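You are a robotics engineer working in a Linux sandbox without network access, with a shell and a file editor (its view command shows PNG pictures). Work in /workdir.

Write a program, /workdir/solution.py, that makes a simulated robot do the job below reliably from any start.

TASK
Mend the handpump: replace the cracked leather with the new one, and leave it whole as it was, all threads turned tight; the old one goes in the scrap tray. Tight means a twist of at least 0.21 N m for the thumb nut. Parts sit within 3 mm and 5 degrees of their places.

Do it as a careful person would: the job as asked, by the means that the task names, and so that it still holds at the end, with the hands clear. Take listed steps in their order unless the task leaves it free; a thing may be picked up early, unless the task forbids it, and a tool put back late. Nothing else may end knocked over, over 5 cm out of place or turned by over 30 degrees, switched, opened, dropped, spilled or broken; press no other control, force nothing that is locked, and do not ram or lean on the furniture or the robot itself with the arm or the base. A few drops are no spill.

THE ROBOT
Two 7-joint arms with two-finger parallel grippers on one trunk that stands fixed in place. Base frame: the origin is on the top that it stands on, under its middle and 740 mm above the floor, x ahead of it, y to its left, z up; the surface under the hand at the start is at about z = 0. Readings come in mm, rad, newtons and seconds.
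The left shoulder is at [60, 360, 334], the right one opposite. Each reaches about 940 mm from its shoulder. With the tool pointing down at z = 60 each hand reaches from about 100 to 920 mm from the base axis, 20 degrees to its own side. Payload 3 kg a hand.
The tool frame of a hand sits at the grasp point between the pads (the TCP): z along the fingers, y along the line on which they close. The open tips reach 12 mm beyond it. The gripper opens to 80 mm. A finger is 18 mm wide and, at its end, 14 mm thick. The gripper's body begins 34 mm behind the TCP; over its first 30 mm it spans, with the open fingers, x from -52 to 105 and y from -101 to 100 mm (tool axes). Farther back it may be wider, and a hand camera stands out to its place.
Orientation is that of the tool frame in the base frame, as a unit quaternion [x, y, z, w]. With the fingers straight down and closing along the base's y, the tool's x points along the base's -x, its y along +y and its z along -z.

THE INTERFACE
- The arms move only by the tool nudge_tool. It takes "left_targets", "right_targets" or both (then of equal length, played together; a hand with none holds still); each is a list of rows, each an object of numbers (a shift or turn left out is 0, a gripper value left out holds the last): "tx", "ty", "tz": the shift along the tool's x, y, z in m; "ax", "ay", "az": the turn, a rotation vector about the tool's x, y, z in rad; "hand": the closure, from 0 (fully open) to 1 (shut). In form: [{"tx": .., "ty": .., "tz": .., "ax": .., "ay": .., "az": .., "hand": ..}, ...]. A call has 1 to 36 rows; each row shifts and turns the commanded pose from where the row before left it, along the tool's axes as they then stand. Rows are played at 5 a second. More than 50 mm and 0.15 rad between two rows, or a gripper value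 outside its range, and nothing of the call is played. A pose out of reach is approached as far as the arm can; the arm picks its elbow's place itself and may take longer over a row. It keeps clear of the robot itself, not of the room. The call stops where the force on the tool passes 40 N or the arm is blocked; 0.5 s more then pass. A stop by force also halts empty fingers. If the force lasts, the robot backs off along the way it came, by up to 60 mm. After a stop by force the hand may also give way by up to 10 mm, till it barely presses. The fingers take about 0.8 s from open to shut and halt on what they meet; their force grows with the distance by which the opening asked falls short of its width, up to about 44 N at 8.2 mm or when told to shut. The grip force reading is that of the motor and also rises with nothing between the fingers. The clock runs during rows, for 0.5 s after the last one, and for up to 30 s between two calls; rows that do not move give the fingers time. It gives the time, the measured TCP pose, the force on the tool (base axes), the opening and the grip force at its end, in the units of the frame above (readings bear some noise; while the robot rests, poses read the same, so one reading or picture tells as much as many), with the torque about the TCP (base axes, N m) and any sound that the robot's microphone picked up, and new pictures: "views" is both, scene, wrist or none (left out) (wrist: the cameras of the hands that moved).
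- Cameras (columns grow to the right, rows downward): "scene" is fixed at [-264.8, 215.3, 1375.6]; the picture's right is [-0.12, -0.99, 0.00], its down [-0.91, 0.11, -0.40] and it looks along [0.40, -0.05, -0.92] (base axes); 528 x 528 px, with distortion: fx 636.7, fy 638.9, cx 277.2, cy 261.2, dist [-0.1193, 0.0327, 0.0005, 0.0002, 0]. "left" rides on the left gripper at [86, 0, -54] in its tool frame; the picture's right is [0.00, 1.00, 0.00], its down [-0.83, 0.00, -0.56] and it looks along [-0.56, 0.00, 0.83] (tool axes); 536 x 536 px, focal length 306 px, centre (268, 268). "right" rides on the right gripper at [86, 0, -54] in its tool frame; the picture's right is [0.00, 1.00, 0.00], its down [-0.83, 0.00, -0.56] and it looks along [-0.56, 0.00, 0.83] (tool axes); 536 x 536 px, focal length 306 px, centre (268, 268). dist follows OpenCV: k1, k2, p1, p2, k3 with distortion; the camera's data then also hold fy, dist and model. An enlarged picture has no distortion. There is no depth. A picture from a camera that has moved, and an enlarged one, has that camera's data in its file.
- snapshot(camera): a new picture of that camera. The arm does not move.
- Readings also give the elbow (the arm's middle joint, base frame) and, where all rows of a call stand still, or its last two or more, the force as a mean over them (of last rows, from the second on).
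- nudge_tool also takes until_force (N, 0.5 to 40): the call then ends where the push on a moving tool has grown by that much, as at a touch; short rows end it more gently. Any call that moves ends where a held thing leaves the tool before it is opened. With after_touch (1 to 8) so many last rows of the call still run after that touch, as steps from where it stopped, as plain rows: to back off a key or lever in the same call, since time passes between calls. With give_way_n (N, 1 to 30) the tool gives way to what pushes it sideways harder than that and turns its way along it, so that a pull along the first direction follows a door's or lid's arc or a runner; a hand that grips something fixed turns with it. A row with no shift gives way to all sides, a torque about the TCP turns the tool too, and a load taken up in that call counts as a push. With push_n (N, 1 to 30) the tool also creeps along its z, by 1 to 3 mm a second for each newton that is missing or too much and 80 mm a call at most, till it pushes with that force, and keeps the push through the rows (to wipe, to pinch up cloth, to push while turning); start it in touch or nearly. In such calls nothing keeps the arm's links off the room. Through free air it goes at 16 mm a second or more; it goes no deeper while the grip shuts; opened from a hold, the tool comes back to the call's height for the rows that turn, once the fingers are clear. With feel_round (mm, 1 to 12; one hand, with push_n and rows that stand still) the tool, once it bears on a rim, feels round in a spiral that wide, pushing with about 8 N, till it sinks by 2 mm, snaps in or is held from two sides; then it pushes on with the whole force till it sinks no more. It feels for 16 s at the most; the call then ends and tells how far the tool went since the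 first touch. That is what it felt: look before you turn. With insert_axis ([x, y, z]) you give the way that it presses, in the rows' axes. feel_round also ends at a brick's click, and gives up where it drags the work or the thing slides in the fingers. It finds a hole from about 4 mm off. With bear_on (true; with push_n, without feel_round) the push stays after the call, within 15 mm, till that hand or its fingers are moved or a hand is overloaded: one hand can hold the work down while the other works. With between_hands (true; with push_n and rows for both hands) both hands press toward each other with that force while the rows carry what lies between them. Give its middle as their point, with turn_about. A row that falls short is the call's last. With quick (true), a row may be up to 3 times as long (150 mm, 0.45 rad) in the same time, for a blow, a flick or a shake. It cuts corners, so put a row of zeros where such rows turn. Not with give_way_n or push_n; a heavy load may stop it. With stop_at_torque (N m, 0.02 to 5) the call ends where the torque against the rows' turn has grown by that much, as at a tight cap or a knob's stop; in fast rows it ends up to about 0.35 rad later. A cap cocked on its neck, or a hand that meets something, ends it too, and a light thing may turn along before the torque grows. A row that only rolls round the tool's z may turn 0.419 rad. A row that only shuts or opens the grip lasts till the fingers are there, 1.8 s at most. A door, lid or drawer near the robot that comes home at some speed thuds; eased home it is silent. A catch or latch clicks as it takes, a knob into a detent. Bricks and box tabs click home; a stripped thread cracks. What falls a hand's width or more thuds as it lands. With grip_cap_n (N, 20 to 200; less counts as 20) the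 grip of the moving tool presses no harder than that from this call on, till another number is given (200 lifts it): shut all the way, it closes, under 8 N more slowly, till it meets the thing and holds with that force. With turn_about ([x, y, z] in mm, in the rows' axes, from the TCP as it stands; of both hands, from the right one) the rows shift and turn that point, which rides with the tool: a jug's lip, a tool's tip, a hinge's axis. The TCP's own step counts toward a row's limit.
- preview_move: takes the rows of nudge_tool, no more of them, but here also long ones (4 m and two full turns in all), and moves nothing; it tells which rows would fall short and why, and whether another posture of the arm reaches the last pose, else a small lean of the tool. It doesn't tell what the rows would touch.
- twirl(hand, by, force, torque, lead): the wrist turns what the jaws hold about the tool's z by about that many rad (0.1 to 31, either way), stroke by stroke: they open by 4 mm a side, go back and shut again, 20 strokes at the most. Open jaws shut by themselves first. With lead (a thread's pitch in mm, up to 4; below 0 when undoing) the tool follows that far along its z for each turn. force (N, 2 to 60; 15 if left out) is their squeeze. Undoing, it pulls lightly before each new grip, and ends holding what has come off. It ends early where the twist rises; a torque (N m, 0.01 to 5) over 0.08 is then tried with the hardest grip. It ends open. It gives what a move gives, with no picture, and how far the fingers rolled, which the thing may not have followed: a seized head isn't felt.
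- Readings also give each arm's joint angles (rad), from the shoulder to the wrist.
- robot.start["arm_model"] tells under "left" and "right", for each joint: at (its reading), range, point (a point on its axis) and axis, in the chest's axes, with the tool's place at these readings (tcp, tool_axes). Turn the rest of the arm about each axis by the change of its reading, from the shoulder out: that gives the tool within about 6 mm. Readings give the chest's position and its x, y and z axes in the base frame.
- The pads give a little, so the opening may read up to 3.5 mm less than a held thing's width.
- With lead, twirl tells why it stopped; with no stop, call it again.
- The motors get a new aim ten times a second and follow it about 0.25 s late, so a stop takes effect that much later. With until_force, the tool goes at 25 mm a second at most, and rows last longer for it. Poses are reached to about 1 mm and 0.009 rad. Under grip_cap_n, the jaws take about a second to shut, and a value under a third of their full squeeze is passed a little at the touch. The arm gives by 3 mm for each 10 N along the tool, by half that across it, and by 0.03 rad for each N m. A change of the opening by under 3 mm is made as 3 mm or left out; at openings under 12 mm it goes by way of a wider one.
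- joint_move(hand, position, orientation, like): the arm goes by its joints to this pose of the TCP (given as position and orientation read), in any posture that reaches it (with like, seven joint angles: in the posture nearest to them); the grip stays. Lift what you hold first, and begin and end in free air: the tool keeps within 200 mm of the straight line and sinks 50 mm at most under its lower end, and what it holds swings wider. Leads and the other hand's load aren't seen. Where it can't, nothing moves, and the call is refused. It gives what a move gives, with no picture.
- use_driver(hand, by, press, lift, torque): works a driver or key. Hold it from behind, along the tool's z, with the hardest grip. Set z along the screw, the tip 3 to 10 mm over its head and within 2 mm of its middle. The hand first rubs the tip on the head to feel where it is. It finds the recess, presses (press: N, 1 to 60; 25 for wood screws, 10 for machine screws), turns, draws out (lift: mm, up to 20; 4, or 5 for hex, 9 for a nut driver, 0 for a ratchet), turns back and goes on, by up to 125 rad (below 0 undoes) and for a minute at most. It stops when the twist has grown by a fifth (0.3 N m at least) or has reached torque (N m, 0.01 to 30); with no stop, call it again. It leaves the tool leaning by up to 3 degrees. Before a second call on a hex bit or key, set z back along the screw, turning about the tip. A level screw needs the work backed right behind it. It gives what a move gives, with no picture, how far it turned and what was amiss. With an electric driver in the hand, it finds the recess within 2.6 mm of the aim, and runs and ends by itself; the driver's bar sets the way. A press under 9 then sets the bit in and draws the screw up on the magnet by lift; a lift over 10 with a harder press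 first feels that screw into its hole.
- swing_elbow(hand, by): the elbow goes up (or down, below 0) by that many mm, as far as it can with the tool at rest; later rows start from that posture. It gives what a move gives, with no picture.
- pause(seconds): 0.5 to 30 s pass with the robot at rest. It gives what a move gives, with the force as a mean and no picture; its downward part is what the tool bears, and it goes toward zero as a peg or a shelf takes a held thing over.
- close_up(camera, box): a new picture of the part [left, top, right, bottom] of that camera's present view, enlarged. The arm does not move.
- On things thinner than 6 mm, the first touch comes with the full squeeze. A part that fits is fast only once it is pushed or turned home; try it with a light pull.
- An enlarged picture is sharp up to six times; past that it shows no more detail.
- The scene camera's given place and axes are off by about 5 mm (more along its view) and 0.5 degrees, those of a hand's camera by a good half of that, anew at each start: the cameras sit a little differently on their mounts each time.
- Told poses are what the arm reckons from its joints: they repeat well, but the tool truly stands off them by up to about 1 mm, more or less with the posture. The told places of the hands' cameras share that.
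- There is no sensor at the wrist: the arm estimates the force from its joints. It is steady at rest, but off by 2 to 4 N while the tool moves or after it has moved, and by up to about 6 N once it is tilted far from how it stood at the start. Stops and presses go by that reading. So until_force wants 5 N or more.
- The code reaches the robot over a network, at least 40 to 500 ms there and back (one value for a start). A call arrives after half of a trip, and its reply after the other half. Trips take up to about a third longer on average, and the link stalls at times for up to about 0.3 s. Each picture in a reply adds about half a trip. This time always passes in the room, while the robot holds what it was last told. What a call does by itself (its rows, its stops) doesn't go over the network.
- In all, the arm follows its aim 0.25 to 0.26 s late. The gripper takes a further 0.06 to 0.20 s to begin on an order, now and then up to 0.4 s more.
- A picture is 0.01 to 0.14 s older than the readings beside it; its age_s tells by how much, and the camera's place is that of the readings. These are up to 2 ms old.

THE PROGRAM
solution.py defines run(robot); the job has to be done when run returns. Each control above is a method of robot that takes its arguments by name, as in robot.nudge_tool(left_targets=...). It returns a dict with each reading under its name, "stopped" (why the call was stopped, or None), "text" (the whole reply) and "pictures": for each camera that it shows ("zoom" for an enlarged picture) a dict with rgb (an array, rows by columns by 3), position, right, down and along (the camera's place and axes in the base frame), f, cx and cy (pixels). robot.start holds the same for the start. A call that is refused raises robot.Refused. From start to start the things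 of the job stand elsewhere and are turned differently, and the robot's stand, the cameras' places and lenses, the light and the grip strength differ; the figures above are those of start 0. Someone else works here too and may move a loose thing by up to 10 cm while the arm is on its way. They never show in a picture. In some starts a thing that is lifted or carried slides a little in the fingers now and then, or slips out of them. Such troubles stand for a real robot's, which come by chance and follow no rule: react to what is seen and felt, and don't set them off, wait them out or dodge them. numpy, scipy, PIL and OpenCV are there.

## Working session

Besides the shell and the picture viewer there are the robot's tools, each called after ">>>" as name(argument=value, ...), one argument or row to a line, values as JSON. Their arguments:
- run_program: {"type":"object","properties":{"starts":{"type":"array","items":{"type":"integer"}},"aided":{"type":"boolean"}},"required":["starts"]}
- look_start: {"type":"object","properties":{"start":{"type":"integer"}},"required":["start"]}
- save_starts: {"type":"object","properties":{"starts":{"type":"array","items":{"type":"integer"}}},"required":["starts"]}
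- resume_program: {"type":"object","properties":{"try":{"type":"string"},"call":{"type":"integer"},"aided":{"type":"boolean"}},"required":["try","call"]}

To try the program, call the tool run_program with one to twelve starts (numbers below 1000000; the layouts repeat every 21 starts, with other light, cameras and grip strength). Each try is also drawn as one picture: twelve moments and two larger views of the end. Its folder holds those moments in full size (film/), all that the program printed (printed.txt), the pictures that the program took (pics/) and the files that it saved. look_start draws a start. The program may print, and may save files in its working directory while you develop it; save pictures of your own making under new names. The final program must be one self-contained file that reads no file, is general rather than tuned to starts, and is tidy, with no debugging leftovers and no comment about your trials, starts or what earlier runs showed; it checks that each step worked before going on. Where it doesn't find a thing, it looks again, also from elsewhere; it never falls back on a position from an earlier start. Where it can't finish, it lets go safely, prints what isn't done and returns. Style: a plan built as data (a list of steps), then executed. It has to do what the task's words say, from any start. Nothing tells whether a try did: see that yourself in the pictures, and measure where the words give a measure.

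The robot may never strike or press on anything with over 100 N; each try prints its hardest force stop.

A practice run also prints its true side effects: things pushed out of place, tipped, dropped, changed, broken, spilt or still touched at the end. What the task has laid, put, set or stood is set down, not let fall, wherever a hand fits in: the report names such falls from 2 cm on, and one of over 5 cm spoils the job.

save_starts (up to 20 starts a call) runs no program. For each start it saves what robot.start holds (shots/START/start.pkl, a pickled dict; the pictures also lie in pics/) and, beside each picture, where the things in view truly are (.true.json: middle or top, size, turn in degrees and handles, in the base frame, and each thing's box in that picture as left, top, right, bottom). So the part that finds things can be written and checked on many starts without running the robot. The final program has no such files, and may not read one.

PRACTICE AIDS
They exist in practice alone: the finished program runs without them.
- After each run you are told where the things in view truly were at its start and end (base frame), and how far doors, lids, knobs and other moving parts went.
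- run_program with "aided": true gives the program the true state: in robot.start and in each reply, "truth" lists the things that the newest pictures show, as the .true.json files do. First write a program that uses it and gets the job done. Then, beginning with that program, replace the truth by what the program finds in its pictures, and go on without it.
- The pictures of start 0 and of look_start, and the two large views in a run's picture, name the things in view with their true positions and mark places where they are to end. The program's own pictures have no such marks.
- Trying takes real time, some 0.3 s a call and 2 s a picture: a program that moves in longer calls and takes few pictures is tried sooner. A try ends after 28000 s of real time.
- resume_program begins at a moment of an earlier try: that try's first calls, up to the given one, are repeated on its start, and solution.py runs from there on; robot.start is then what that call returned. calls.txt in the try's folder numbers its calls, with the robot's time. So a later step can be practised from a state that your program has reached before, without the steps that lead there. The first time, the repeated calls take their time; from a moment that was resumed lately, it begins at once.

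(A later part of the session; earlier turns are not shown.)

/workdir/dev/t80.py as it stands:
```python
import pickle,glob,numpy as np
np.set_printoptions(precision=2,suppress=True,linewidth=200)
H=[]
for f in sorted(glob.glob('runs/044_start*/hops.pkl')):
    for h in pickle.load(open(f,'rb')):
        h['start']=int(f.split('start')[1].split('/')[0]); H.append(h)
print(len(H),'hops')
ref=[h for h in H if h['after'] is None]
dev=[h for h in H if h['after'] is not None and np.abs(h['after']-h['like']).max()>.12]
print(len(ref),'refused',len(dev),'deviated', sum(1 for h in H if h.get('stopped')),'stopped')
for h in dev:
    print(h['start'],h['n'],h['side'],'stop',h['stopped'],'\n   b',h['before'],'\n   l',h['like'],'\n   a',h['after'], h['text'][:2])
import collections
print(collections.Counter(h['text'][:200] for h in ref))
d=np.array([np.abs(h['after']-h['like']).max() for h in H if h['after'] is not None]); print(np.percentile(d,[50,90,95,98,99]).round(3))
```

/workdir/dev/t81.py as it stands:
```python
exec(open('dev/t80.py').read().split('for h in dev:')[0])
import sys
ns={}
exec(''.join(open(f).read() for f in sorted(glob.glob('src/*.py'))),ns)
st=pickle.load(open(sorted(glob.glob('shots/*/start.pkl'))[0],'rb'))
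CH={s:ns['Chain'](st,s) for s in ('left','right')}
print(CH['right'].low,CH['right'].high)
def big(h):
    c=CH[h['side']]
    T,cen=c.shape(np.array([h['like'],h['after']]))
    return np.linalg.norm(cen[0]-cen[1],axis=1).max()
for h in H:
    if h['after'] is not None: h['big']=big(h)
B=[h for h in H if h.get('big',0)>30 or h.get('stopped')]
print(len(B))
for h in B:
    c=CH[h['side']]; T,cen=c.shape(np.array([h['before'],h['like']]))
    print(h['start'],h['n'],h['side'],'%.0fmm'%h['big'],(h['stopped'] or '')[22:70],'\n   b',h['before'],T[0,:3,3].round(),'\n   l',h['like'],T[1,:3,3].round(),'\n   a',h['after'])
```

>>> run_program(
  starts=[187,188,189,190,191,192,193,194,195,196,197,198],
  aided=true,
)

```text
start 187: the program ran to its end; ended at 1883 s after 714 calls; force stops 0; side effects: none; picture: runs/048_start187/film.png
truly, at the start (base frame, mm): new leather middle [226.0, -304.0, 11.0], turned 153.0 degrees; brass pump middle [197.0, -70.0, 156.0], turned -90.0 degrees; thumb nut middle [186.0, -8.0, 89.0], turned -90.0 degrees; thumb nut middle [186.0, -132.0, 89.0], turned -90.0 degrees; cracked leather middle [186.0, -70.0, 81.0], turned -90.0 degrees; scrap top [228.0, 203.0, 4.0], turned -57.0 degrees; pump leaflet middle [499.0, -307.0, 133.0], turned -98.0 degrees
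truly, at the end (base frame, mm): new leather middle [186.0, -70.0, 81.0], turned -90.0 degrees; brass pump middle [197.0, -70.0, 156.0], turned -90.0 degrees; thumb nut middle [186.0, -8.0, 89.0], turned -119.0 degrees; thumb nut middle [186.0, -132.0, 89.0], turned -76.0 degrees; cracked leather middle [228.0, 202.0, 15.0], turned -56.0 degrees; scrap top [228.0, 203.0, 4.0], turned -57.0 degrees; pump leaflet middle [499.0, -307.0, 133.0], turned -98.0 degrees
#313 lay the new leather on the base: the fingers do not get round the new leather
#714 Done. Twist in N m: left nut 0.54, right nut 0.53

start 188: the program ran to its end; ended at 1407 s after 644 calls; force stops 0; side effects: none; picture: runs/048_start188/film.png
truly, at the start (base frame, mm): new leather middle [89.0, -156.0, 11.0], turned 143.0 degrees; brass pump middle [197.0, 30.0, 156.0], turned -90.0 degrees; thumb nut middle [186.0, 92.0, 89.0], turned -90.0 degrees; thumb nut middle [186.0, -32.0, 89.0], turned -90.0 degrees; scrap top [290.0, 234.0, 4.0], turned -62.0 degrees; pump leaflet middle [465.0, -239.0, 133.0], turned -98.0 degrees; scrap tray middle [290.0, 234.0, 16.0], turned -62.0 degrees
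truly, at the end (base frame, mm): new leather middle [186.0, 31.0, 81.0], turned -91.0 degrees; brass pump middle [197.0, 30.0, 156.0], turned -90.0 degrees; thumb nut middle [186.0, 92.0, 89.0], turned -115.0 degrees; thumb nut middle [186.0, -32.0, 89.0], turned -118.0 degrees; cracked leather middle [294.0, 232.0, 15.0], turned -61.0 degrees; scrap top [290.0, 234.0, 4.0], turned -62.0 degrees; pump leaflet middle [465.0, -239.0, 133.0], turned -98.0 degrees
#644 Done. Twist in N m: left nut 0.47, right nut 0.55

start 189: the program ran to its end; ended at 1771 s after 693 calls; force stops 0; side effects: none; picture: runs/048_start189/film.png
truly, at the start (base frame, mm): new leather middle [138.0, -95.0, 11.0], turned 149.0 degrees; brass pump middle [197.0, 80.0, 156.0], turned -90.0 degrees; thumb nut middle [186.0, 142.0, 89.0], turned -90.0 degrees; thumb nut middle [186.0, 18.0, 89.0], turned -90.0 degrees; cracked leather middle [186.0, 80.0, 81.0], turned -90.0 degrees; scrap top [272.0, 355.0, 4.0], turned -116.0 degrees; pump leaflet middle [488.0, -112.0, 133.0], turned -85.0 degrees; scrap tray middle [272.0, 355.0, 16.0], turned -116.0 degrees
truly, at the end (base frame, mm): new leather middle [186.0, 81.0, 81.0], turned -91.0 degrees; brass pump middle [198.0, 81.0, 156.0], turned -90.0 degrees; thumb nut middle [186.0, 142.0, 89.0], turned -157.0 degrees; thumb nut middle [186.0, 18.0, 89.0], turned -69.0 degrees; cracked leather middle [270.0, 354.0, 15.0], turned -115.0 degrees; scrap top [272.0, 355.0, 4.0], turned -116.0 degrees
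#221 lay the left nut aside: the right arm stopped: stopped in row 9 (right hand): the held thing left the tool; the commanded pose is now the measured one
#693 Done. Twist in N m: left nut 0.56, right nut 0.55

start 190: the program ran to its end; ended at 1513 s after 878 calls; force stops 0; side effects: none; picture: runs/048_start190/film.png
truly, at the start (base frame, mm): new leather middle [120.0, -231.0, 11.0], turned -6.0 degrees; brass pump middle [197.0, -70.0, 156.0], turned -90.0 degrees; thumb nut middle [186.0, -8.0, 89.0], turned -90.0 degrees; thumb nut middle [186.0, -132.0, 89.0], turned -90.0 degrees; cracked leather middle [186.0, -70.0, 81.0], turned -90.0 degrees; scrap top [185.0, 143.0, 4.0], turned -94.0 degrees; pump leaflet middle [518.0, -236.0, 133.0], turned -86.0 degrees
truly, at the end (base frame, mm): new leather middle [120.0, -231.0, 11.0], turned -6.0 degrees; brass pump middle [432.0, 119.0, 82.0], turned -90.0 degrees; thumb nut middle [417.0, 15.0, 11.0], turned -79.0 degrees; thumb nut middle [299.0, -241.0, 11.0], turned -37.0 degrees; cracked leather middle [381.0, 41.0, 11.0], turned -141.0 degrees; scrap top [185.0, 143.0, 4.0], turned -94.0 degrees; pump leaflet middle [518.0, -236.0, 133.0], turned -86.0 degrees
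#273 put the cracked leather in the scrap tray: the right arm stopped: stopped in row 6 (right hand): the held thing left the tool; the commanded pose is n
#318 put the cracked leather in the scrap tray: the jaws do not hold the cracked leather
#356 put the cracked leather in the scrap tray: the jaws do not hold the cracked leather
#392 put the cracked leather in the scrap tray: the jaws do not hold the cracked leather
#429 put the cracked leather in the scrap tray: the jaws do not hold the cracked leather
#467 put the cracked leather in the scrap tray: the jaws do not hold the cracked leather
#504 put the cracked leather in the scrap tray: the jaws do not hold the cracked leather
#548 put the cracked leather in the scrap tray: the jaws do not hold the cracked leather
#586 put the cracked leather in the scrap tray: the jaws do not hold the cracked leather
#625 put the cracked leather in the scrap tray: the jaws do not hold the cracked leather
#662 put the cracked leather in the scrap tray: the jaws do not hold the cracked leather
#700 put the cracked leather in the scrap tray: the jaws do not hold the cracked leather
#738 put the cracked leather in the scrap tray: the jaws do not hold the cracked leather
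#776 put the cracked leather in the scrap tray: the jaws do not hold the cracked leather
#814 put the cracked leather in the scrap tray: the jaws do not hold the cracked leather
#853 put the cracked leather in the scrap tray: the jaws do not hold the cracked leather
#878 Not done: put the cracked leather in the scrap tray; lay the new leather on the base; put the pump back; put the left nut on; turn the left nut tight; put the r

start 191: the program ran to its end; ended at 1605 s after 637 calls; force stops 0; side effects: none; picture: runs/048_start191/film.png
truly, at the start (base frame, mm): new leather middle [111.0, -181.0, 11.0], turned -140.0 degrees; brass pump middle [197.0, -20.0, 156.0], turned -90.0 degrees; thumb nut middle [186.0, 42.0, 89.0], turned -90.0 degrees; thumb nut middle [186.0, -82.0, 89.0], turned -90.0 degrees; scrap top [221.0, 189.0, 4.0], turned -78.0 degrees; pump leaflet middle [496.0, -164.0, 133.0], turned -99.0 degrees
truly, at the end (base frame, mm): new leather middle [185.0, -20.0, 81.0], turned -89.0 degrees; brass pump middle [197.0, -20.0, 156.0], turned -90.0 degrees; thumb nut middle [186.0, 42.0, 89.0], turned -128.0 degrees; thumb nut middle [186.0, -82.0, 89.0], turned -123.0 degrees; cracked leather middle [225.0, 185.0, 15.0], turned -77.0 degrees; scrap top [221.0, 189.0, 4.0], turned -78.0 degrees
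#637 Done. Twist in N m: left nut 0.58, right nut 0.49

start 192: the program ran to its end; ended at 1660 s after 733 calls; force stops 0; side effects: none; picture: runs/048_start192/film.png
truly, at the start (base frame, mm): new leather middle [90.0, -187.0, 11.0], turned 150.0 degrees; brass pump middle [197.0, 30.0, 156.0], turned -90.0 degrees; thumb nut middle [186.0, 92.0, 89.0], turned -90.0 degrees; thumb nut middle [186.0, -32.0, 89.0], turned -90.0 degrees; cracked leather middle [186.0, 30.0, 81.0], turned -90.0 degrees; scrap top [331.0, 333.0, 4.0], turned -59.0 degrees; pump leaflet middle [499.0, -216.0, 133.0], turned -80.0 degrees; scrap tray middle [331.0, 333.0, 16.0], turned -59.0 degrees
truly, at the end (base frame, mm): new leather middle [186.0, 31.0, 81.0], turned -90.0 degrees; brass pump middle [197.0, 29.0, 156.0], turned -90.0 degrees; thumb nut middle [186.0, 92.0, 89.0], turned -137.0 degrees; thumb nut middle [186.0, -32.0, 89.0], turned -132.0 degrees; cracked leather middle [329.0, 332.0, 15.0], turned -59.0 degrees; scrap top [331.0, 333.0, 4.0], turned -59.0 degrees; pump leaflet middle [499.0, -216.0, 133.0], turned -80.0 degrees
#297 lay the new leather on the base: the new leather is not where it was
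#733 Done. Twist in N m: left nut 0.69, right nut 0.53

start 193: the program ran to its end; ended at 1447 s after 658 calls; force stops 0; side effects: none; picture: runs/048_start193/film.png
truly, at the start (base frame, mm): new leather middle [255.0, -247.0, 11.0], turned -87.0 degrees; brass pump middle [197.0, 30.0, 156.0], turned -90.0 degrees; thumb nut middle [186.0, 92.0, 89.0], turned -90.0 degrees; thumb nut middle [186.0, -32.0, 89.0], turned -90.0 degrees; cracked leather middle [186.0, 30.0, 81.0], turned -90.0 degrees; scrap top [360.0, 238.0, 4.0], turned -86.0 degrees; pump leaflet middle [475.0, -181.0, 133.0], turned -88.0 degrees; scrap tray middle [360.0, 238.0, 16.0], turned -86.0 degrees
truly, at the end (base frame, mm): new leather middle [185.0, 29.0, 81.0], turned -90.0 degrees; brass pump middle [196.0, 30.0, 156.0], turned -90.0 degrees; thumb nut middle [186.0, 92.0, 89.0], turned -58.0 degrees; thumb nut middle [186.0, -32.0, 89.0], turned -68.0 degrees; cracked leather middle [363.0, 243.0, 15.0], turned -92.0 degrees; scrap top [360.0, 238.0, 4.0], turned -86.0 degrees; pump leaflet middle [475.0, -181.0, 133.0], turned -88.0 degrees
#658 Done. Twist in N m: left nut 0.44, right nut 0.43

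start 194: the program ran to its end; ended at 1856 s after 833 calls; force stops 0; side effects: none; picture: runs/048_start194/film.png
truly, at the start (base frame, mm): new leather middle [-2.0, -198.0, 11.0], turned -107.0 degrees; brass pump middle [147.0, -20.0, 156.0], turned -90.0 degrees; thumb nut middle [136.0, 42.0, 89.0], turned -90.0 degrees; thumb nut middle [136.0, -82.0, 89.0], turned -90.0 degrees; cracked leather middle [136.0, -20.0, 81.0], turned -90.0 degrees; pump leaflet middle [427.0, -310.0, 133.0], turned -81.0 degrees; scrap tray middle [316.0, 150.0, 16.0], turned -114.0 degrees
truly, at the end (base frame, mm): new leather middle [136.0, -20.0, 81.0], turned -90.0 degrees; brass pump middle [146.0, -19.0, 156.0], turned -90.0 degrees; thumb nut middle [136.0, 42.0, 89.0], turned -55.0 degrees; thumb nut middle [136.0, -82.0, 89.0], turned -74.0 degrees; cracked leather middle [316.0, 146.0, 15.0], turned -114.0 degrees; scrap top [316.0, 150.0, 4.0], turned -114.0 degrees; pump leaflet middle [427.0, -310.0, 133.0], turned -81.0 degrees
#833 Done. Twist in N m: left nut 0.58, right nut 0.73

start 195: the program ran to its end; ended at 1724 s after 738 calls; force stops 0; side effects: none; picture: runs/048_start195/film.png
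truly, at the start (base frame, mm): new leather middle [75.0, -217.0, 11.0], turned -32.0 degrees; brass pump middle [147.0, -20.0, 156.0], turned -90.0 degrees; thumb nut middle [136.0, 42.0, 89.0], turned -90.0 degrees; thumb nut middle [136.0, -82.0, 89.0], turned -90.0 degrees; scrap top [237.0, 291.0, 4.0], turned -117.0 degrees; pump leaflet middle [398.0, -176.0, 133.0], turned -98.0 degrees; scrap tray middle [237.0, 291.0, 16.0], turned -117.0 degrees
truly, at the end (base frame, mm): new leather middle [136.0, -19.0, 81.0], turned -89.0 degrees; brass pump middle [146.0, -20.0, 156.0], turned -90.0 degrees; thumb nut middle [136.0, 42.0, 89.0], turned -124.0 degrees; thumb nut middle [136.0, -82.0, 89.0], turned -128.0 degrees; cracked leather middle [237.0, 291.0, 15.0], turned -135.0 degrees; scrap top [237.0, 291.0, 4.0], turned -117.0 degrees; pump leaflet middle [398.0, -176.0, 133.0], turned -98.0 degrees
#738 Done. Twist in N m: left nut 0.70, right nut 0.45

start 196: the program ran to its end; ended at 1545 s after 688 calls; force stops 1, the hardest at 40 N; side effects: none; picture: runs/048_start196/film.png
truly, at the start (base frame, mm): new leather middle [181.0, -163.0, 11.0], turned 93.0 degrees; brass pump middle [197.0, 30.0, 156.0], turned -90.0 degrees; thumb nut middle [186.0, 92.0, 89.0], turned -90.0 degrees; thumb nut middle [186.0, -32.0, 89.0], turned -90.0 degrees; scrap top [339.0, 266.0, 4.0], turned -64.0 degrees; scrap tray middle [339.0, 266.0, 16.0], turned -64.0 degrees; pump leaflet middle [369.0, -324.0, 133.0], turned -96.0 degrees
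truly, at the end (base frame, mm): new leather middle [186.0, 29.0, 81.0], turned -91.0 degrees; brass pump middle [197.0, 30.0, 156.0], turned -90.0 degrees; thumb nut middle [186.0, 92.0, 89.0], turned -132.0 degrees; thumb nut middle [186.0, -32.0, 89.0], turned -62.0 degrees; cracked leather middle [342.0, 265.0, 15.0], turned -64.0 degrees; scrap top [339.0, 266.0, 4.0], turned -64.0 degrees; pump leaflet middle [369.0, -324.0, 133.0], turned -96.0 degrees
#237 lift off the pump: the right arm stopped: stopped in row 2 (right hand): the force on the tool passed its limit at 40 N (the readings are from after t
#688 Done. Twist in N m: left nut 0.48, right nut 0.35

start 197: the program ran to its end; ended at 1612 s after 699 calls; force stops 0; side effects: none; picture: runs/048_start197/film.png
truly, at the start (base frame, mm): new leather middle [94.0, -163.0, 11.0], turned -166.0 degrees; brass pump middle [197.0, 30.0, 156.0], turned -90.0 degrees; thumb nut middle [186.0, 92.0, 89.0], turned -90.0 degrees; thumb nut middle [186.0, -32.0, 89.0], turned -90.0 degrees; cracked leather middle [186.0, 30.0, 81.0], turned -90.0 degrees; pump leaflet middle [434.0, -292.0, 133.0], turned -83.0 degrees
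truly, at the end (base frame, mm): new leather middle [186.0, 29.0, 81.0], turned -90.0 degrees; brass pump middle [198.0, 30.0, 156.0], turned -90.0 degrees; thumb nut middle [186.0, 92.0, 89.0], turned -78.0 degrees; thumb nut middle [186.0, -32.0, 89.0], turned -53.0 degrees; cracked leather middle [270.0, 258.0, 15.0], turned -66.0 degrees; scrap top [268.0, 255.0, 4.0], turned -72.0 degrees; pump leaflet middle [434.0, -292.0, 133.0], turned -83.0 degrees
#330 the left arm does not get there
#357 the left arm does not get there
#699 Done. Twist in N m: left nut 0.48, right nut 0.80

start 198: the program ran to its end; ended at 2981 s after 1310 calls; force stops 1, the hardest at 40 N; side effects: none; picture: runs/048_start198/film.png
truly, at the start (base frame, mm): new leather middle [111.0, -164.0, 11.0], turned 61.0 degrees; brass pump middle [197.0, 30.0, 156.0], turned -90.0 degrees; thumb nut middle [186.0, 92.0, 89.0], turned -90.0 degrees; thumb nut middle [186.0, -32.0, 89.0], turned -90.0 degrees; scrap top [289.0, 223.0, 4.0], turned -69.0 degrees; scrap tray middle [289.0, 223.0, 16.0], turned -69.0 degrees; pump leaflet middle [369.0, -320.0, 133.0], turned -102.0 degrees
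truly, at the end (base frame, mm): new leather middle [185.0, 29.0, 81.0], turned -90.0 degrees; brass pump middle [197.0, 29.0, 156.0], turned -90.0 degrees; thumb nut middle [186.0, 92.0, 89.0], turned -128.0 degrees; thumb nut middle [419.0, 29.0, 13.0], turned -90.0 degrees; cracked leather middle [308.0, 227.0, 15.0], turned -70.0 degrees; scrap top [305.0, 229.0, 4.0], turned -64.0 degrees; pump leaflet middle [369.0, -320.0, 133.0], turned -102.0 degrees
#233 lift off the pump: the left arm stopped: stopped in row 2 (left hand): the force on the tool passed its limit at 40 N (the readings are from after the
#269 lift off the pump: the right arm stopped: stopped in row 11 (right hand): the held thing left the tool; the commanded pose is now the measured one
#626 put the right nut on: the right nut is not where it was
#653 put the right nut on: the right nut lies otherwise than it seemed
#704 put the right nut on: the right nut is not where it was
#756 put the right nut on: the right nut lies otherwise than it seemed
#806 put the right nut on: the right nut is not where it was
#834 put the right nut on: the right nut lies otherwise than it seemed
#858 put the right nut on: the right nut is not where it was
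#913 put the right nut on: the right nut is not where it was
#964 put the right nut on: the right nut is not where it was
#1018 put the right nut on: the right nut is not where it was
#1070 put the right nut on: the right nut lies otherwise than it seemed
#1090 put the right nut on: the right nut lies otherwise than it seemed
#1141 put the right nut on: the right nut is not where it was
#1226 put the right nut on: the left arm stopped: stopped in row 21 (left hand): the held thing left the tool; the commanded pose is now the measured one
#1310 Not done: put the right nut on; turn the right nut tight; see that the cracked leather is still in the tray
```

```bash
cd /workdir; cat dev/lg.sh; sh dev/lg.sh 048_start196 226 243 200; echo; sh dev/lg.sh 048_start198 222 272 200
```

```text
#!/bin/bash
# lg.sh run from to [width]
awk -v a=$2 -v b=$3 '/^#[0-9]+ /{n=substr($1,2)+0} n>=a && n<=b' /workdir/runs/$1/log.txt | sed -e 's/  */ /g' -e 's/\[ /[/g' -e 's/ \]/]/g' | cut -c1-${4:-190}
#226 pause None t595.4 
#227 nudge r t597.8 r1 [327. -360.2 550.2 -179.76 -15.98 -0.08] e[0.6 -0.14 -0.27] lag0.25 F[-1.7 -1.1 1.5] Tz-0.11 w76.0 g0 
#228 joint r t599.3 r0 [354.8 -187.6 440.4 -149.76 -32.93 -7.83] F[-2.5 -1.5 1.4] Tz0.04 w76.0 g0 
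#229 joint r t600.8 r0 [248.9 -38.7 312.6 -115.93 -49.26 -6.59] F[0.2 -2.2 1.3] Tz-0.04 w76.0 g0 
#230 joint r t602.1 r0 [185.3 82.5 272.5 -89.56 -48.09 0.02] F[-1.4 -0.4 -0.2] Tz0.01 w76.0 g0 
#231 previ r tNone ['every row is in reach']
 > arrive right pump [0.85 0.38 0.59 1.79 -0.28 1.88 -0.04] [0.7 0.63 0.39 1.58 -0.57 1.77 -0.34] . -> True [0.2s]
 > start_route pump (185.9 29.9 74.0 y-89.8 t0.0) . False -> right [1.4s]
#232 close r tNone 
 > examine . pump (185.9 29.9 74.0 y-89.8 t0.0) 1.4 -> (186.7 30.6 74.0 y-89.7 t0.0) share 0.97 n 109 [0.1s]
#233 nudge r t603.9 r3 [184.9 70.8 222.5 -89.82 -47.98 -0.01] e[-0.22 0.08 -0.3] lag0.01 F[-1.7 0.3 2.3] Tz0.14 w76.0 g0 
#234 nudge r t606.9 r11 [185.1 29.9 186.1 -89.82 -47.98 -0.01] e[-0.14 0.06 0.1] lag0.01 F[-0.8 1.1 1.] Tz0.03 w76.0 g0 
 > reach_for right pump (185.9 29.9 74.0 y-89.8 t0.0) [185.94 29.89 186. -89.83 -48. 0.] -> (-83.3 -0.1 75.0 y0.0 t132.0) [0.1s]
#235 nudge r t608.4 r2 [185.6 29.9 186. -89.7 -47.91 0.13] e[0.36 0.06 0.] lag0.13 F[-0.4 0.4 1.4] Tz0.00 w51.9 g42 
#236 nudge r t610.9 r9 [184.7 30.1 213.3 -89.85 -47.91 0.07] e[-0.54 0.19 0.33] lag-0.02 F[0.4 -0.8 -7.7] Tz0.08 w51.9 g42 
#237 nudge r t612.0 r2 [184.6 31.1 223.5 -89.47 -47.54 0.41] e[-1.34 1.25 -4.48] lag0.36 F[-1. 1.4 -1.5] Tz0.05 w50.3 g0 ['stopped in row 2 (right hand): the force on the tool passed its limit at 40 N
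 PRINT lift off the pump: the right arm stopped: stopped in row 2 (right hand): the force on the tool passed its limit at 40 N (the readings are from after the stop); the commanded pose is now the mea
#238 pause None t614.2 
#239 nudge r t615.0 r1 [185.7 28.6 227.3 -89.85 -47.91 0.07] e[-0.24 -1.23 -0.71] lag-0.02 F[-1.8 0.5 -3.7] Tz-0.09 w51.5 g0 
#240 snaps r tNone brass p[192 22 164] y-90 t7 
 fit see_held 1 (185.3 28.9 228.1 y-90.2 t2.0) share 0.35 n 29 moved [-0.28 -0.39 0.8]
 > see_held right pump (-83.3 -0.1 75.0 y0.0 t132.0) . -> (-83.3 -0.1 75.0 y0.0 t132.0) abs (185.7 28.7 115.2 y-89.9 t0.1) [0.5s]
#241 nudge r t616.8 r2 [186.7 29.2 213.3 -89.82 -47.98 -0.01] e[0.86 -0.7 0.17] lag0.00 F[-0.4 3.4 1.7] Tz0.14 w51.9 g0 
#242 snaps r tNone brass p[194 27 159] y-91 t2 
 fit see_held 1 (187.1 30.6 211.6 y-90.1 t2.3) share 0.47 n 39 moved [-1.45 0.44 -1.67]
 > see_held right pump (-83.3 -0.1 75.0 y0.0 t132.0) . -> (-83.3 -0.1 75.0 y0.0 t132.0) abs (186.8 29.2 101.2 y-89.8 t0.0) [0.6s]
 fit see_base 1 (186.7 30.6 0.0 y-89.7 t0.0) share 0.88 n 51 moved [-0.76 0.73 0.05]
#243 nudge r t618.7 r2 [186.8 30.2 211.9 -89.82 -47.98 -0.01] e[0.26 -0.43 -0.28] lag-0.14 F[-0.5 3.1 0.2] Tz0.16 w51.5 g0 

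#222 pause None t592.2 
#223 nudge l t595.2 r1 [326.8 360.1 550.5 179.9 -15.74 -0.13] e[0.32 0.12 0.09] lag-0.09 F[0. -0.6 1.] Tz-0.04 w75.6 g0 
#224 joint l t596.9 r0 [373.6 218.2 449.5 152.75 -35.66 14.46] F[0.5 -0.2 2.1] Tz0.00 w75.6 g0 
#225 joint l t598.5 r0 [322.2 76.5 339.4 119.46 -51.72 12.77] F[-2.2 -1. 0.9] Tz-0.20 w75.6 g0 
#226 joint l t600.2 r0 [184.8 -27.7 266.1 89.82 -54.98 0.18] F[-1.2 -2.1 1.4] Tz-0.09 w75.6 g0 
#227 previ l tNone ['every row is in reach']
 > arrive left pump [0.39 0.5 1.08 1.92 -0.4 1.98 0.12] [-0.87 0.01 0.35 2.55 0.82 1.31 0.52] . -> True [0.1s]
 > start_route pump (185.6 30.0 74.0 y-90.1 t0.0) . False -> left [1.8s]
#228 close l tNone 
 > examine . pump (185.6 30.0 74.0 y-90.1 t0.0) 1.4 -> (185.3 29.6 74.0 y-90.1 t0.0) share 0.90 n 109 [0.1s]
#229 nudge l t602.2 r3 [184.9 -14.8 217.4 89.85 -55.27 0.11] e[0.12 0.31 -0.14] lag-0.05 F[-0.7 -2.1 2.6] Tz-0.10 w75.6 g0 
#230 nudge l t605.1 r11 [185.1 30.2 185.5 89.93 -55.09 0.14] e[0.25 0.26 -0.5] lag0.02 F[-2.1 -1.7 2.3] Tz-0.12 w75.6 g0 
 > reach_for left pump (185.6 30.0 74.0 y-90.1 t0.0) [185.55 30. 186. 89.91 -55. -0.] -> (-91.5 -0.5 63.6 y-180.0 t124.9) [0.1s]
#231 nudge l t606.6 r2 [185.3 30. 185.6 89.93 -55.09 0.14] e[0.45 0.06 -0.4] lag0.02 F[-1.9 -1.4 2.6] Tz-0.10 w51.6 g41 
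#232 nudge l t609.1 r9 [185.3 30.1 212.9 89.96 -55.02 0.07] e[0.45 0.04 -0.12] lag0.05 F[-2.2 -1.4 -4.6] Tz-0.23 w51.6 g41 
#233 nudge l t610.2 r2 [184.7 29.9 215.9 89.93 -55.09 -0.22] e[-0.85 -0.11 -12.04] lag0.02 F[-2.2 -2. -5.] Tz-0.02 w47.2 g0 ['stopped in row 2 (left hand): the force on the tool passed its limit at 40
 PRINT lift off the pump: the left arm stopped: stopped in row 2 (left hand): the force on the tool passed its limit at 40 N (the readings are from after the stop); the commanded pose is now the measu
#234 pause None t612.4 
#235 nudge l t613.3 r1 [185.4 30.1 227.9 89.86 -54.51 -0.07] e[-0.15 0.05 -0.09] lag-0.05 F[-3.4 -2.3 -5.5] Tz-0.09 w51.6 g0 
#236 snaps l tNone brass p[192 38 164] y-90 t7 
 fit see_held 1 (185.6 28.9 226.9 y89.7 t1.6) share 0.31 n 28 moved [-1.21 -0.16 -1.03]
 > see_held left pump (-91.5 -0.5 63.6 y-180.0 t124.9) . -> (-91.5 -0.5 63.6 y-180.0 t124.9) abs (184.7 28.8 116.4 y-90.2 t0.6) [0.5s]
#237 nudge l t615.2 r2 [186.3 29. 213.8 89.74 -54.8 0.14] e[0.54 -1.2 1.29] lag-0.18 F[-1.2 -4.4 0.] Tz-0.24 w51.6 g0 
#238 snaps l tNone brass p[194 32 158] y-89 t2 
 fit see_held 1 (186.1 27.6 211.0 y90.6 t1.8) share 0.49 n 44 moved [-1.36 0.17 -2.82]
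 > see_held left pump (-91.5 -0.5 63.6 y-180.0 t124.9) . -> (-91.5 -0.5 63.6 y-180.0 t124.9) abs (186.0 28.2 102.3 y-90.3 t0.3) [0.5s]
 fit see_base 1 (185.9 29.7 0.5 y-90.1 t0.0) share 0.82 n 46 moved [0.33 0.33 0.46]
#239 nudge l t617.2 r2 [186.3 28.7 213.7 89.74 -54.65 0.14] e[0.14 -1.15 1.69] lag-0.13 F[-1. -4.3 -0.4] Tz-0.18 w51.6 g0 
#240 nudge l t621.2 r16 [186. 28.8 185.1 89.82 -54.8 -0.] e[-0.14 -1.05 4.18] lag-0.05 F[-1.9 -1.7 3.] Tz-0.26 w52.0 g2 ['stopped in row 16 (left hand): the force on the tool changed by as much as was
 > thread_on left pump End[185.55 30. 186. 89.91 -55. -0.] -> None [0.6s]
 > deliver left pump End[420. 360. 112. 270. -55. 0.] End[185.55 30. 186. 89.91 -55. -0.] -> None [1.2s]
#241 nudge l t622.8 r2 [186.4 28.7 185.5 89.78 -54.76 -0.11] e[0.27 -1.17 0.4] lag-0.09 F[-0.1 -1.8 2.8] Tz-0.25 w75.6 g0 
#242 nudge l t625.3 r9 [186. -28.5 265.2 89.86 -54.72 -0.07] e[0.1 -0.96 0.03] lag-0.01 F[-1.4 -1.9 1.1] Tz-0.18 w76.0 g0 
#243 joint l t627.0 r0 [277.7 16.6 340.9 112.26 -39.01 30.76] F[-2.3 -1.1 0.8] Tz-0.24 w76.0 g0 
#244 joint l t628.5 r0 [329.5 184. 407.4 151.85 -35.23 14.43] F[0.2 -1.6 1.4] Tz-0.12 w76.0 g0 
#245 joint l t630.3 r0 [297.4 302.6 473.1 -179.84 -29.4 -18.77] F[0.4 0.2 1.6] Tz-0.10 w76.0 g0 
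#246 joint r t631.7 r0 [297.8 -301.8 473. 179.92 -29.61 18.79] F[-0.4 -0.8 -1.8] Tz0.03 w40.0 g0 
#247 snaps l tNone brass p[197 31 156] y-90 t0 
#248 snaps r tNone 
 > still_there pump . -> True [0.2s]
#249 close l tNone 
#250 close r tNone 
 > examine . right nut (359.0 31.2 -0.0 y30.0 t0.0) -> (361.2 36.4 -0.0 y30.0 t0.0) share 0.94 n 136 [0.1s]
 > still_there right nut . -> True [0.2s]
#251 close l tNone 
#252 close r tNone 
 > examine . left nut (418.5 -29.4 -0.0 y60.0 t0.0) -> (420.5 -30.7 -0.0 y60.0 t0.0) share 0.92 n 133 [0.1s]
 > still_there left nut . -> True [0.2s]
#253 close l tNone 
#254 close r tNone 
 > examine . tray (287.7 223.1 -0.0 y110.4 t0.0) -> (288.6 222.5 -0.0 y110.5 t0.0) share 0.97 n 60 [0.1s]
 > still_there tray . -> True [0.2s]
 > still_there new leather . -> True [0.1s]
 > still_there leaflet . -> True [0.2s]
=== step 6 ('pump',) after call 254
#255 joint r t636.6 r0 [326.7 -360.1 550.9 -179.89 -15.87 0.02] F[0. -0.6 -2.3] Tz-0.01 w40.0 g0 
#256 joint l t637.9 r0 [326. 360.1 550.5 -179.84 -15.74 -0.32] F[0. -1.5 2.5] Tz0.02 w76.0 g0 
#257 pause None t639.1 
#258 nudge r t642.2 r1 [326.7 -359.9 550.7 -179.89 -15.87 0.02] e[0.19 0.16 0.31] lag0.11 F[-0.3 -1.1 -2.5] Tz-0.05 w76.0 g0 
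#259 joint r t644.2 r0 [381.6 -222.3 441.2 -149.05 -40.7 -24.31] F[-0.3 0.8 -1.] Tz0.05 w76.0 g0 
#260 joint r t646.6 r0 [335.4 -64.9 323.5 -105.75 -60.62 -29.57] F[-0.9 1.2 -2.9] Tz0.02 w76.0 g0 
#261 joint r t647.9 r0 [185.2 81.2 273.2 -90.07 -48.24 -0.03] F[-0.2 -0.5 -2.4] Tz-0.05 w76.0 g0 
#262 previ r tNone ['every row is in reach']
 > arrive right pump [0.66 0.45 0.82 1.78 -0.34 1.91 0.03] [0.74 0.74 0.47 1.63 0.9 0.16 1.71] . -> True [0.4s]
 > start_route pump (185.6 30.0 74.0 y-90.1 t0.0) . False -> right [2.2s]
#263 close r tNone 
 > examine . pump (185.6 30.0 74.0 y-90.1 t0.0) 1.4 -> (184.2 30.3 74.0 y-89.8 t0.0) share 0.94 n 108 [0.1s]
#264 nudge r t649.9 r3 [185.3 70.4 222.6 -90.12 -47.98 -0.14] e[0.38 -0.43 -0.2] lag-0.02 F[-0.9 -2.6 -0.9] Tz0.01 w76.0 g0 
#265 nudge r t653.6 r11 [185.1 29.8 185.9 -90.15 -47.91 -0.07] e[0.25 -0.16 -0.1] lag-0.06 F[0. 2.1 -0.4] Tz-0.07 w76.0 g0 
 > reach_for right pump (185.6 30.0 74.0 y-90.1 t0.0) [185.55 30. 186. -90.09 -48. 0.] -> (-83.2 0.4 74.9 y-0.1 t132.1) [0.1s]
#266 nudge r t655.6 r2 [185.4 29.7 185.9 -90.21 -47.91 0.08] e[0.55 -0.26 -0.1] lag-0.12 F[0. 1.6 -0.6] Tz-0.02 w51.6 g41 
#267 nudge r t658.1 r9 [184.5 30. 212.5 -90.3 -47.91 -0.13] e[-0.35 -0.02 -0.47] lag-0.20 F[-0.5 1. -9.3] Tz-0.16 w51.6 g41 
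#268 nudge r t659.2 r2 [185.6 29.7 228.2 -90.15 -47.91 -0.07] e[0.05 -0.26 0.22] lag-0.06 F[-1. 0. -8.1] Tz0.00 w51.6 g41 
#269 nudge r t662.0 r33 [255.3 137.6 232. -143.45 -48.01 -0.18] e[-164.71 -252.4 86.95] lag126.56 F[-0.1 0.9 -1.4] Tz-0.04 w0.0 g28 ['stopped in row 11 (right hand): the held thing left the tool; the 
 !! deliver right pump End[185.55 30. 186. -90.09 -48. 0.] End[420. 390. 112. -270. -48. 0.] -> the right arm stopped: stopped in row 11 (right hand): the held thing left the tool; the commanded pose 
 PRINT lift off the pump: the right arm stopped: stopped in row 11 (right hand): the held thing left the tool; the commanded pose is now the measured one
#270 pause None t664.2 
#271 nudge r t665.9 r2 [255.4 137.6 231.8 -143.31 -48.04 -0.12] e[0.1 0. -0.2] lag0.13 F[-0.6 0.6 -1.5] Tz-0.04 w76.0 g0 
#272 nudge r t668.6 r10 [296.7 168.9 319.5 -143.33 -47.9 -0.17] e[-0.33 0.14 0.67] lag0.11 F[0.5 1. -3.4] Tz0.04 w76.0 g0 
=== step 6 () after call 272
```

```bash
cd /workdir && sed -i "s#runs/044_start\*#runs/'+(sys.argv[1] if len(sys.argv)>1 else '044')+'_start*#; s/^import pickle,glob/import sys,pickle,glob/" dev/t80.py && python3 dev/t81.py 048 | cut -c1-200 | head -50; sh dev/lg.sh 048_start197 318 334 220
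```

```text
2186 hops
13 refused 35 deviated 0 stopped
[-2.86 -1.35 -2.86  0.1  -2.86 -0.58 -3.65] [2.86 1.73 2.86 3.04 2.86 3.12 2.08]
1
193 270 left 31mm  
   b [ 1.08 -0.81 -0.59  2.34 -0.59  1.68  0.2 ] [405. 326. 442.] 
   l [ 2.18 -0.99 -1.2   2.61 -1.2   1.37  0.42] [337.  68. 244.] 
   a [ 2.14 -0.9  -1.18  2.62 -1.15  1.28  0.39]
#318 REFUSED joint_move it found no way there; nothing moved
#319 REFUSED joint_move it found no way there; nothing moved
#320 joint l t770.7 r0 [237. -160.2 334.2 20.5 -6.12 26.62] F[0.9 1.1 -0.2] Tz-0.01 w43.6 g0 
#321 joint l t771.9 r0 [194.3 -176.7 225.3 14.77 -2.3 14.55] F[-0.8 -0.1 1.] Tz0.12 w43.6 g0 
#322 REFUSED joint_move it found no way there; nothing moved
#323 joint l t773.3 r0 [218.8 -124.8 159. 11.2 -7.03 1.15] F[0.4 0.3 0.3] Tz0.18 w43.6 g0 
#324 REFUSED joint_move it found no way there; nothing moved
#325 joint l t775.0 r0 [153.4 -99.3 195.9 36.11 13.8 -20.46] F[1.9 -1.1 0.] Tz-0.04 w43.6 g0 
#326 REFUSED joint_move it found no way there; nothing moved
#327 joint l t776.5 r0 [359.7 -157.6 355.2 40.59 18.95 7.07] F[0.6 -0.2 2.] Tz0.05 w43.6 g0 
#328 joint l t777.8 r0 [246.6 -172.5 208.7 22.35 8.44 1.85] F[0.7 0.3 -0.2] Tz0.12 w43.6 g0 
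#329 REFUSED joint_move it found no way there; nothing moved
#330 joint l t779.2 r0 [212.4 -117.3 253.7 5.81 -16.13 -12.18] F[2. 0.2 2.1] Tz0.04 w43.6 g0 
 PRINT the left arm does not get there
#331 joint l t780.7 r0 [295.3 -32. 215.5 35.48 -32.26 -22.3] F[0.8 -0.4 0.3] Tz0.00 w43.6 g0 
#332 joint l t782.6 r0 [283.1 120.6 283.7 89.35 -63.24 -3.73] F[0.9 0.4 0.8] Tz0.02 w43.6 g0 
#333 joint l t784.4 r0 [189.9 195.9 402.5 134.61 -47.15 4.73] F[2.8 -1. 1.4] Tz0.02 w43.6 g0 
#334 joint l t786.5 r0 [326.7 360. 550.8 -179.85 -15.87 -0.21] F[0.5 0.3 -0.1] Tz-0.02 w43.6 g0 
 > arrive left new leather [0.14 1.56 1.48 2.2 -1.61 1.49 -0.74] [-0.61 1.53 1.68 2.74 -1.46 1.57 0.39] . -> False [0.8s]
```

```bash
cd /workdir && ls runs/048_start190 | head; ls runs/048_start190/pics | sed -n '95,130p' | tr '\n' ' '; sh dev/lg.sh 048_start190 270 320 200 | grep -v "joint\|still_there" | cut -c1-180
```

```text
calls.txt
film
film.png
hops.pkl
log.txt
looks.pkl
pics
printed.txt
solution.py
state_0_7.pkl
173_zoom.json 173_zoom.png 174_zoom.json 174_zoom.png 182_zoom.json 182_zoom.png 230_left.json 230_left.png 231_right.json 231_right.png 232_zoom.json 232_zoom.png 233_zoom.json 233_zoom.png 234_zoom.json 234_zoom.png 235_zoom.json 235_zoom.png 246_zoom.json 246_zoom.png 253_zoom.json 253_zoom.png 265_left.json 265_left.png 266_right.json 266_right.png 267_zoom.json 267_zoom.png 268_zoom.json 268_zoom.png 269_zoom.json 269_zoom.png 270_zoom.json 270_zoom.png 278_zoom.json 278_zoom.png #270 nudge r t676.5 r2 [186.1 -70.1 89.4 90.4 10.14 -0.12] e[-0.02 -0.22 0.2] lag-0.19 F[0.6 1. 1.5] Tz-0.11 w19.7 g19 
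#271 nudge r t678.9 r9 [186.4 -70.4 116. 90.49 10.15 0.04] e[0.28 -0.51 -0.21] lag-0.10 F[0.9 1.5 -1.1] Tz-0.06 w19.2 g17 
#272 nudge r t679.9 r2 [186.7 -70.5 131.8 90.49 10.15 0.04] e[0.58 -0.62 0.56] lag-0.10 F[-0.5 0.4 -1.3] Tz-0.17 w19.2 g16 
#273 nudge r t681.5 r22 [233. -22.9 151.3 89.26 10.22 -0.1] e[47.65 -166.88 95.06] lag2.76 F[-0.6 0.6 0.5] Tz0.02 w5.7 g0 ['stopped in row 6 (right hand): the held thing left the t
 !! deliver right cracked leather End[186.12 -69.88 89.2 90.59 10. -0.] End[185.31 143.97 23.2 86.5 10. -0.] -> the right arm stopped: stopped in row 6 (right hand): the held thing
 PRINT put the cracked leather in the scrap tray: the right arm stopped: stopped in row 6 (right hand): the held thing left the tool; the commanded pose is now the measured one
#274 pause None t683.6 
#275 nudge r t685.0 r2 [232.8 -23. 151.1 89.26 10.06 -0.1] e[-0.2 -0.1 -0.2] lag-0.00 F[-0.6 0.6 0.4] Tz0.02 w44.0 g0 
#276 nudge r t687.2 r8 [233.4 -11. 220.2 89.26 10.06 -0.1] e[0.12 -0.52 0.01] lag-0.00 F[0.6 0.6 -1.5] Tz-0.05 w44.0 g0 
=== step 7 () after call 276
#282 snaps l tNone thumb n[403 24 11] y-72 t0 cracked[326 9 11] y-140 t180 
#283 snaps r tNone 
#284 close l tNone 
#285 close r tNone 
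 > examine . right nut (299.9 -239.9 -0.0 y-90.0 t0.0) -> (294.6 -239.5 -0.0 y-90.0 t0.0) share 0.86 n 117 [0.1s]
#286 close l tNone 
#287 close r tNone 
 > examine . left nut (330.8 0.9 -0.0 y90.0 t0.0) -> (348.7 -12.3 14.0 y126.0 t90.0) share 0.38 n 35 [1.7s]
#288 close l tNone 
#289 close r tNone 
 > examine . left nut (403.8 26.3 0.0 y0.0 t0.0) -> (398.6 25.3 -0.0 y0.0 t0.0) share 0.94 n 133 [0.1s]
#290 close l tNone 
#291 close r tNone 
 > examine . left nut (485.3 252.1 0.0 y-0.0 t0.0) -> (491.1 265.9 14.0 y-54.6 t90.0) share 0.60 n 27 [1.1s]
#292 close l tNone 
#293 close r tNone 
 > examine . left nut (564.7 269.0 0.0 y0.0 t0.0) -> (558.5 279.9 14.0 y-102.0 t90.0) share 0.31 n 11 [1.3s]
 > seek left nut . . -> True [2.9s]
#294 close l tNone 
#295 close r tNone 
 > examine . cracked leather (325.1 9.1 16.6 y41.0 t1.2) -> (322.4 9.1 16.6 y40.7 t1.2) share 0.81 n 165 [0.2s]
#296 close l tNone 
#297 close r tNone 
 > examine . cracked leather (325.0 9.1 20.6 y41.0 t178.8) -> (322.5 8.6 20.2 y40.6 t178.9) share 0.89 n 84 [0.4s]
#298 close l tNone 
#299 close r tNone 
 > examine . cracked leather (185.4 -65.0 68.0 y-90.9 t0.0) -> (182.8 -66.4 68.0 y-90.6 t0.0) share 0.58 n 52 [0.2s]
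#300 close l tNone 
#301 close r tNone 
 > examine . cracked leather (185.4 -65.0 72.0 y-90.9 t180.0) -> (183.3 -62.7 78.2 y-91.2 t174.9) share 0.55 n 51 [0.4s]
#302 close l tNone 
#303 close r tNone 
 > examine . cracked leather (138.9 116.7 49.9 y-94.2 t113.3) -> (134.8 121.6 50.8 y-93.1 t108.0) share 0.51 n 51 [0.5s]
#304 close l tNone 
#305 close r tNone 
 > examine . cracked leather (142.5 116.7 48.3 y-94.2 t66.7) -> (137.8 126.4 44.2 y-98.3 t70.5) share 0.55 n 97 [0.5s]
 > seek cracked leather . . -> True [21.5s]
=== step 7 ('cracked leather',) after call 305
#308 pause None t730.5 
#309 nudge r t733.7 r1 [326.5 -360.2 550.6 -180. -15.98 0.] e[0.11 -0.14 0.3] lag0.00 F[-0.3 0.9 -0.5] Tz-0.20 w65.9 g0 
#314 previ r tNone ['every row is in reach']
 > arrive right cracked leather [0.27 0.19 0.63 2.65 -0.33 0.36 -2.64] [0.66 0.89 0.61 1.61 -0.3 0.58 -2.39] . -> True [0.4s]
 > start_route cracked leather (322.5 8.6 20.2 y40.6 t178.9) . False -> right [2.5s]
#315 close r tNone 
 > examine . cracked leather (322.5 8.6 20.2 y40.6 t178.9) 1.4 -> (326.0 9.1 22.4 y40.4 t179.7) share 0.81 n 70 [0.2s]
#316 nudge r t742.2 r1 [301.2 -11.7 79. 40.24 0.56 0.53] e[-0.37 -0.91 -0.5] lag-0.11 F[0.1 0.3 -0.5] Tz0.01 w65.9 g0 
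#317 nudge r t745.0 r11 [301.9 -12. 24.7 40.24 0.52 0.42] e[0.25 -0.42 0.19] lag-0.11 F[0.4 1.3 0.2] Tz-0.08 w65.9 g0 
 > reach_for right cracked leather (323.8 7.1 30.0 y-139.4 t90.0) [298.2 -12.23 22. 40.55 0. 0.] -> (32.0 1.4 -7.8 y179.9 t89.7) [0.2s]
#318 nudge r t747.0 r2 [302. -12. 24.6 40.35 0.53 0.78] e[0.35 -0.42 0.09] lag0.00 F[0.7 1.5 -0.1] Tz-0.06 w45.6 g19 
 PRINT put the cracked leather in the scrap tray: the jaws do not hold the cracked leather
#319 nudge r t748.3 r2 [302. -12. 24.5 40.35 0.53 0.78] e[0.35 -0.42 -0.01] lag0.00 F[0.4 1.3 -0.2] Tz-0.05 w66.4 g0 
#320 nudge r t750.5 r8 [301.6 -11. 94.7 40.24 0.53 0.78] e[0.05 -0.43 0.2] lag-0.11 F[-0.4 0.6 0.] Tz-0.15 w66.4 g0 
=== step 7 () after call 320
```

View /workdir/runs/048_start190/film.png

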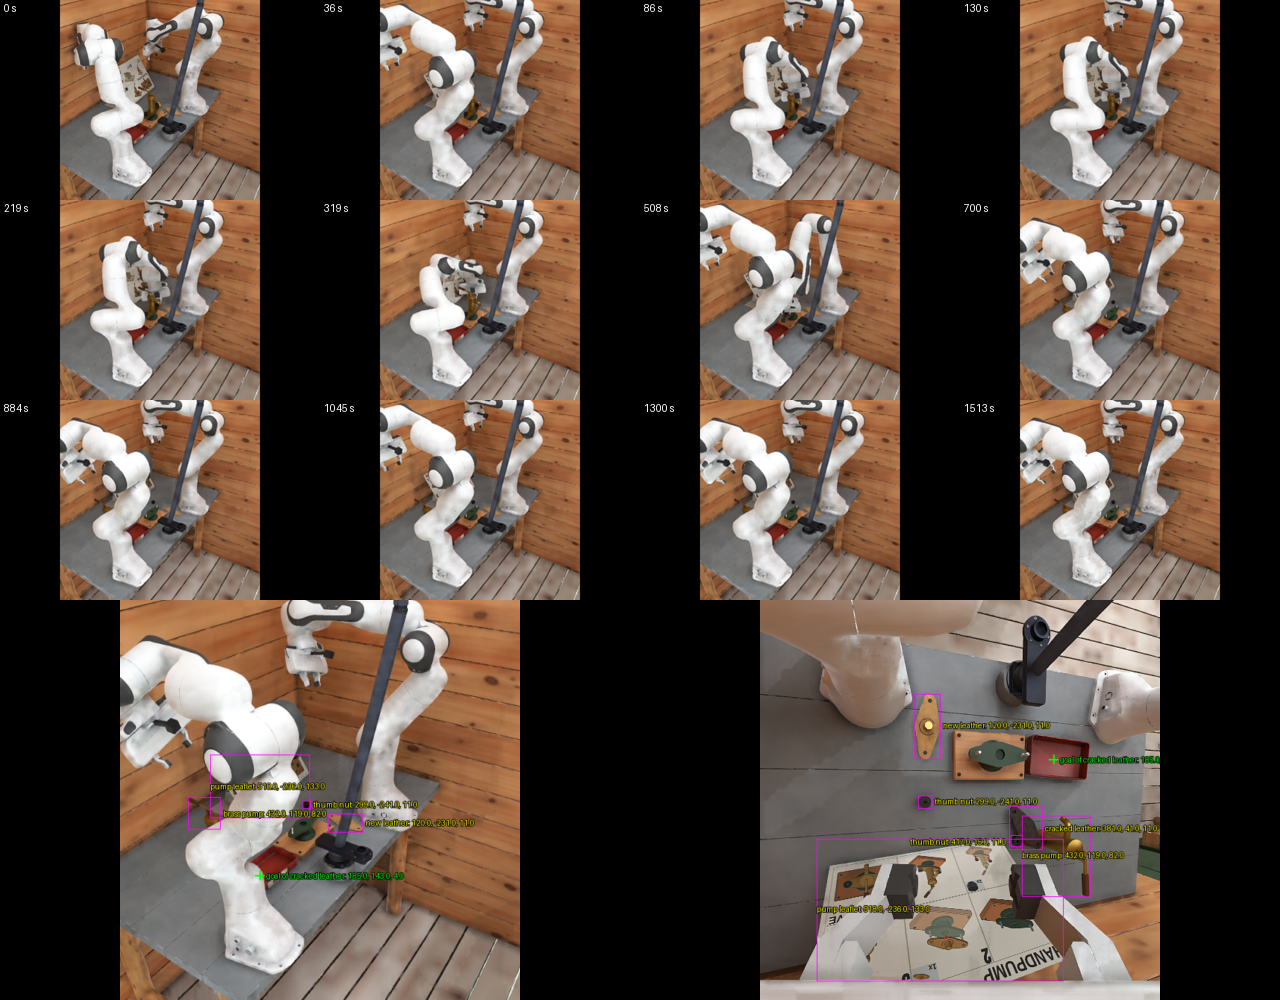

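```bash
cd /workdir && sh dev/lg.sh 048_start198 272 640 200 | grep  "right nut\|thumb\|PRINT\|=== step" | cut -c1-170 | head -70
```

```text
=== step 6 () after call 272
#277 snaps l tNone brass p[320 162 50] y149 t108 thumb n[346 46 13] y-70 t58 cracked[186 30 81] y-91 t0 
 > examine . right nut (361.2 36.4 -0.0 y30.0 t0.0) -> (355.3 42.4 21.0 y-150.0 t180.0) share 0.62 n 54 [1.9s]
 > still_there right nut . -> True [2.0s]
=== step 6 ('pump',) after call 300
 > examine . right nut (355.3 42.4 21.0 y-150.0 t180.0) -> (340.2 48.1 14.0 y-92.4 t90.0) share 0.63 n 59 [1.9s]
 > still_there right nut . -> True [2.0s]
=== step 7 ('cracked leather',) after call 332
 > examine . right nut (340.2 48.1 14.0 y-92.4 t90.0) -> (355.7 39.2 14.0 y-104.7 t90.0) share 0.62 n 106 [1.9s]
 > still_there right nut . -> True [2.1s]
=== step 8 ('new leather',) after call 365
 > examine . right nut (355.7 39.2 14.0 y-104.7 t90.0) -> (350.7 37.4 14.0 y-155.8 t90.0) share 0.61 n 58 [1.7s]
 > still_there right nut . -> True [1.8s]
=== step 9 ('pump',) after call 402
 > examine . right nut (350.7 37.4 14.0 y-155.8 t90.0) -> (352.6 42.0 14.0 y-159.9 t90.0) share 0.60 n 102 [1.8s]
 > still_there right nut . -> True [1.9s]
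=== step 10 ('left nut',) after call 438
#455 close r tNone thumb n[186 93 113] y-89 t0 
#457 close r tNone thumb n[186 93 111] y-89 t0 
#470 snaps l tNone thumb n[186 92 97] y-89 t0 
 > examine . right nut (352.6 42.0 14.0 y-159.9 t90.0) -> (350.8 42.7 14.0 y-173.6 t90.0) share 0.60 n 102 [1.6s]
 > still_there right nut . -> True [1.7s]
=== step 11 ('left nut',) after call 477
#581 snaps l tNone thumb n[186 92 89] y-128 t0 
 > examine . right nut (350.8 42.7 14.0 y-173.6 t90.0) -> (350.8 41.1 14.0 y-119.3 t90.0) share 0.63 n 106 [1.5s]
 > still_there right nut . -> True [1.6s]
=== step 12 ('right nut',) after call 588
 > start_route right nut (350.8 41.1 14.0 y-119.3 t90.0) . False -> None [8.6s]
 > arrive left right nut [-0.65 1.53 1.48 2.35 -1.44 1.61 -2.27] [-0.61 1.47 1.47 2.25 -1.54 1.64 -3.08] . -> True [0.3s]
 > start_route right nut (350.8 41.1 14.0 y-119.3 t90.0) . False -> left [3.5s]
 > examine . right nut (350.8 41.1 14.0 y-119.3 t90.0) 1.4 -> (356.2 38.4 14.0 y-159.0 t90.0) share 0.48 n 45 [1.0s]
 !! reach_for left right nut (350.8 41.1 14.0 y-119.3 t90.0) [341.33 51.36 17.5 312.82 12. 0.] -> the right nut is not where it was
 PRINT put the right nut on: the right nut is not where it was
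=== step 12 () after call 626
 > examine . right nut (354.8 39.1 14.0 y-124.8 t90.0) -> (351.2 38.0 14.0 y-148.9 t90.0) share 0.60 n 103 [1.4s]
```

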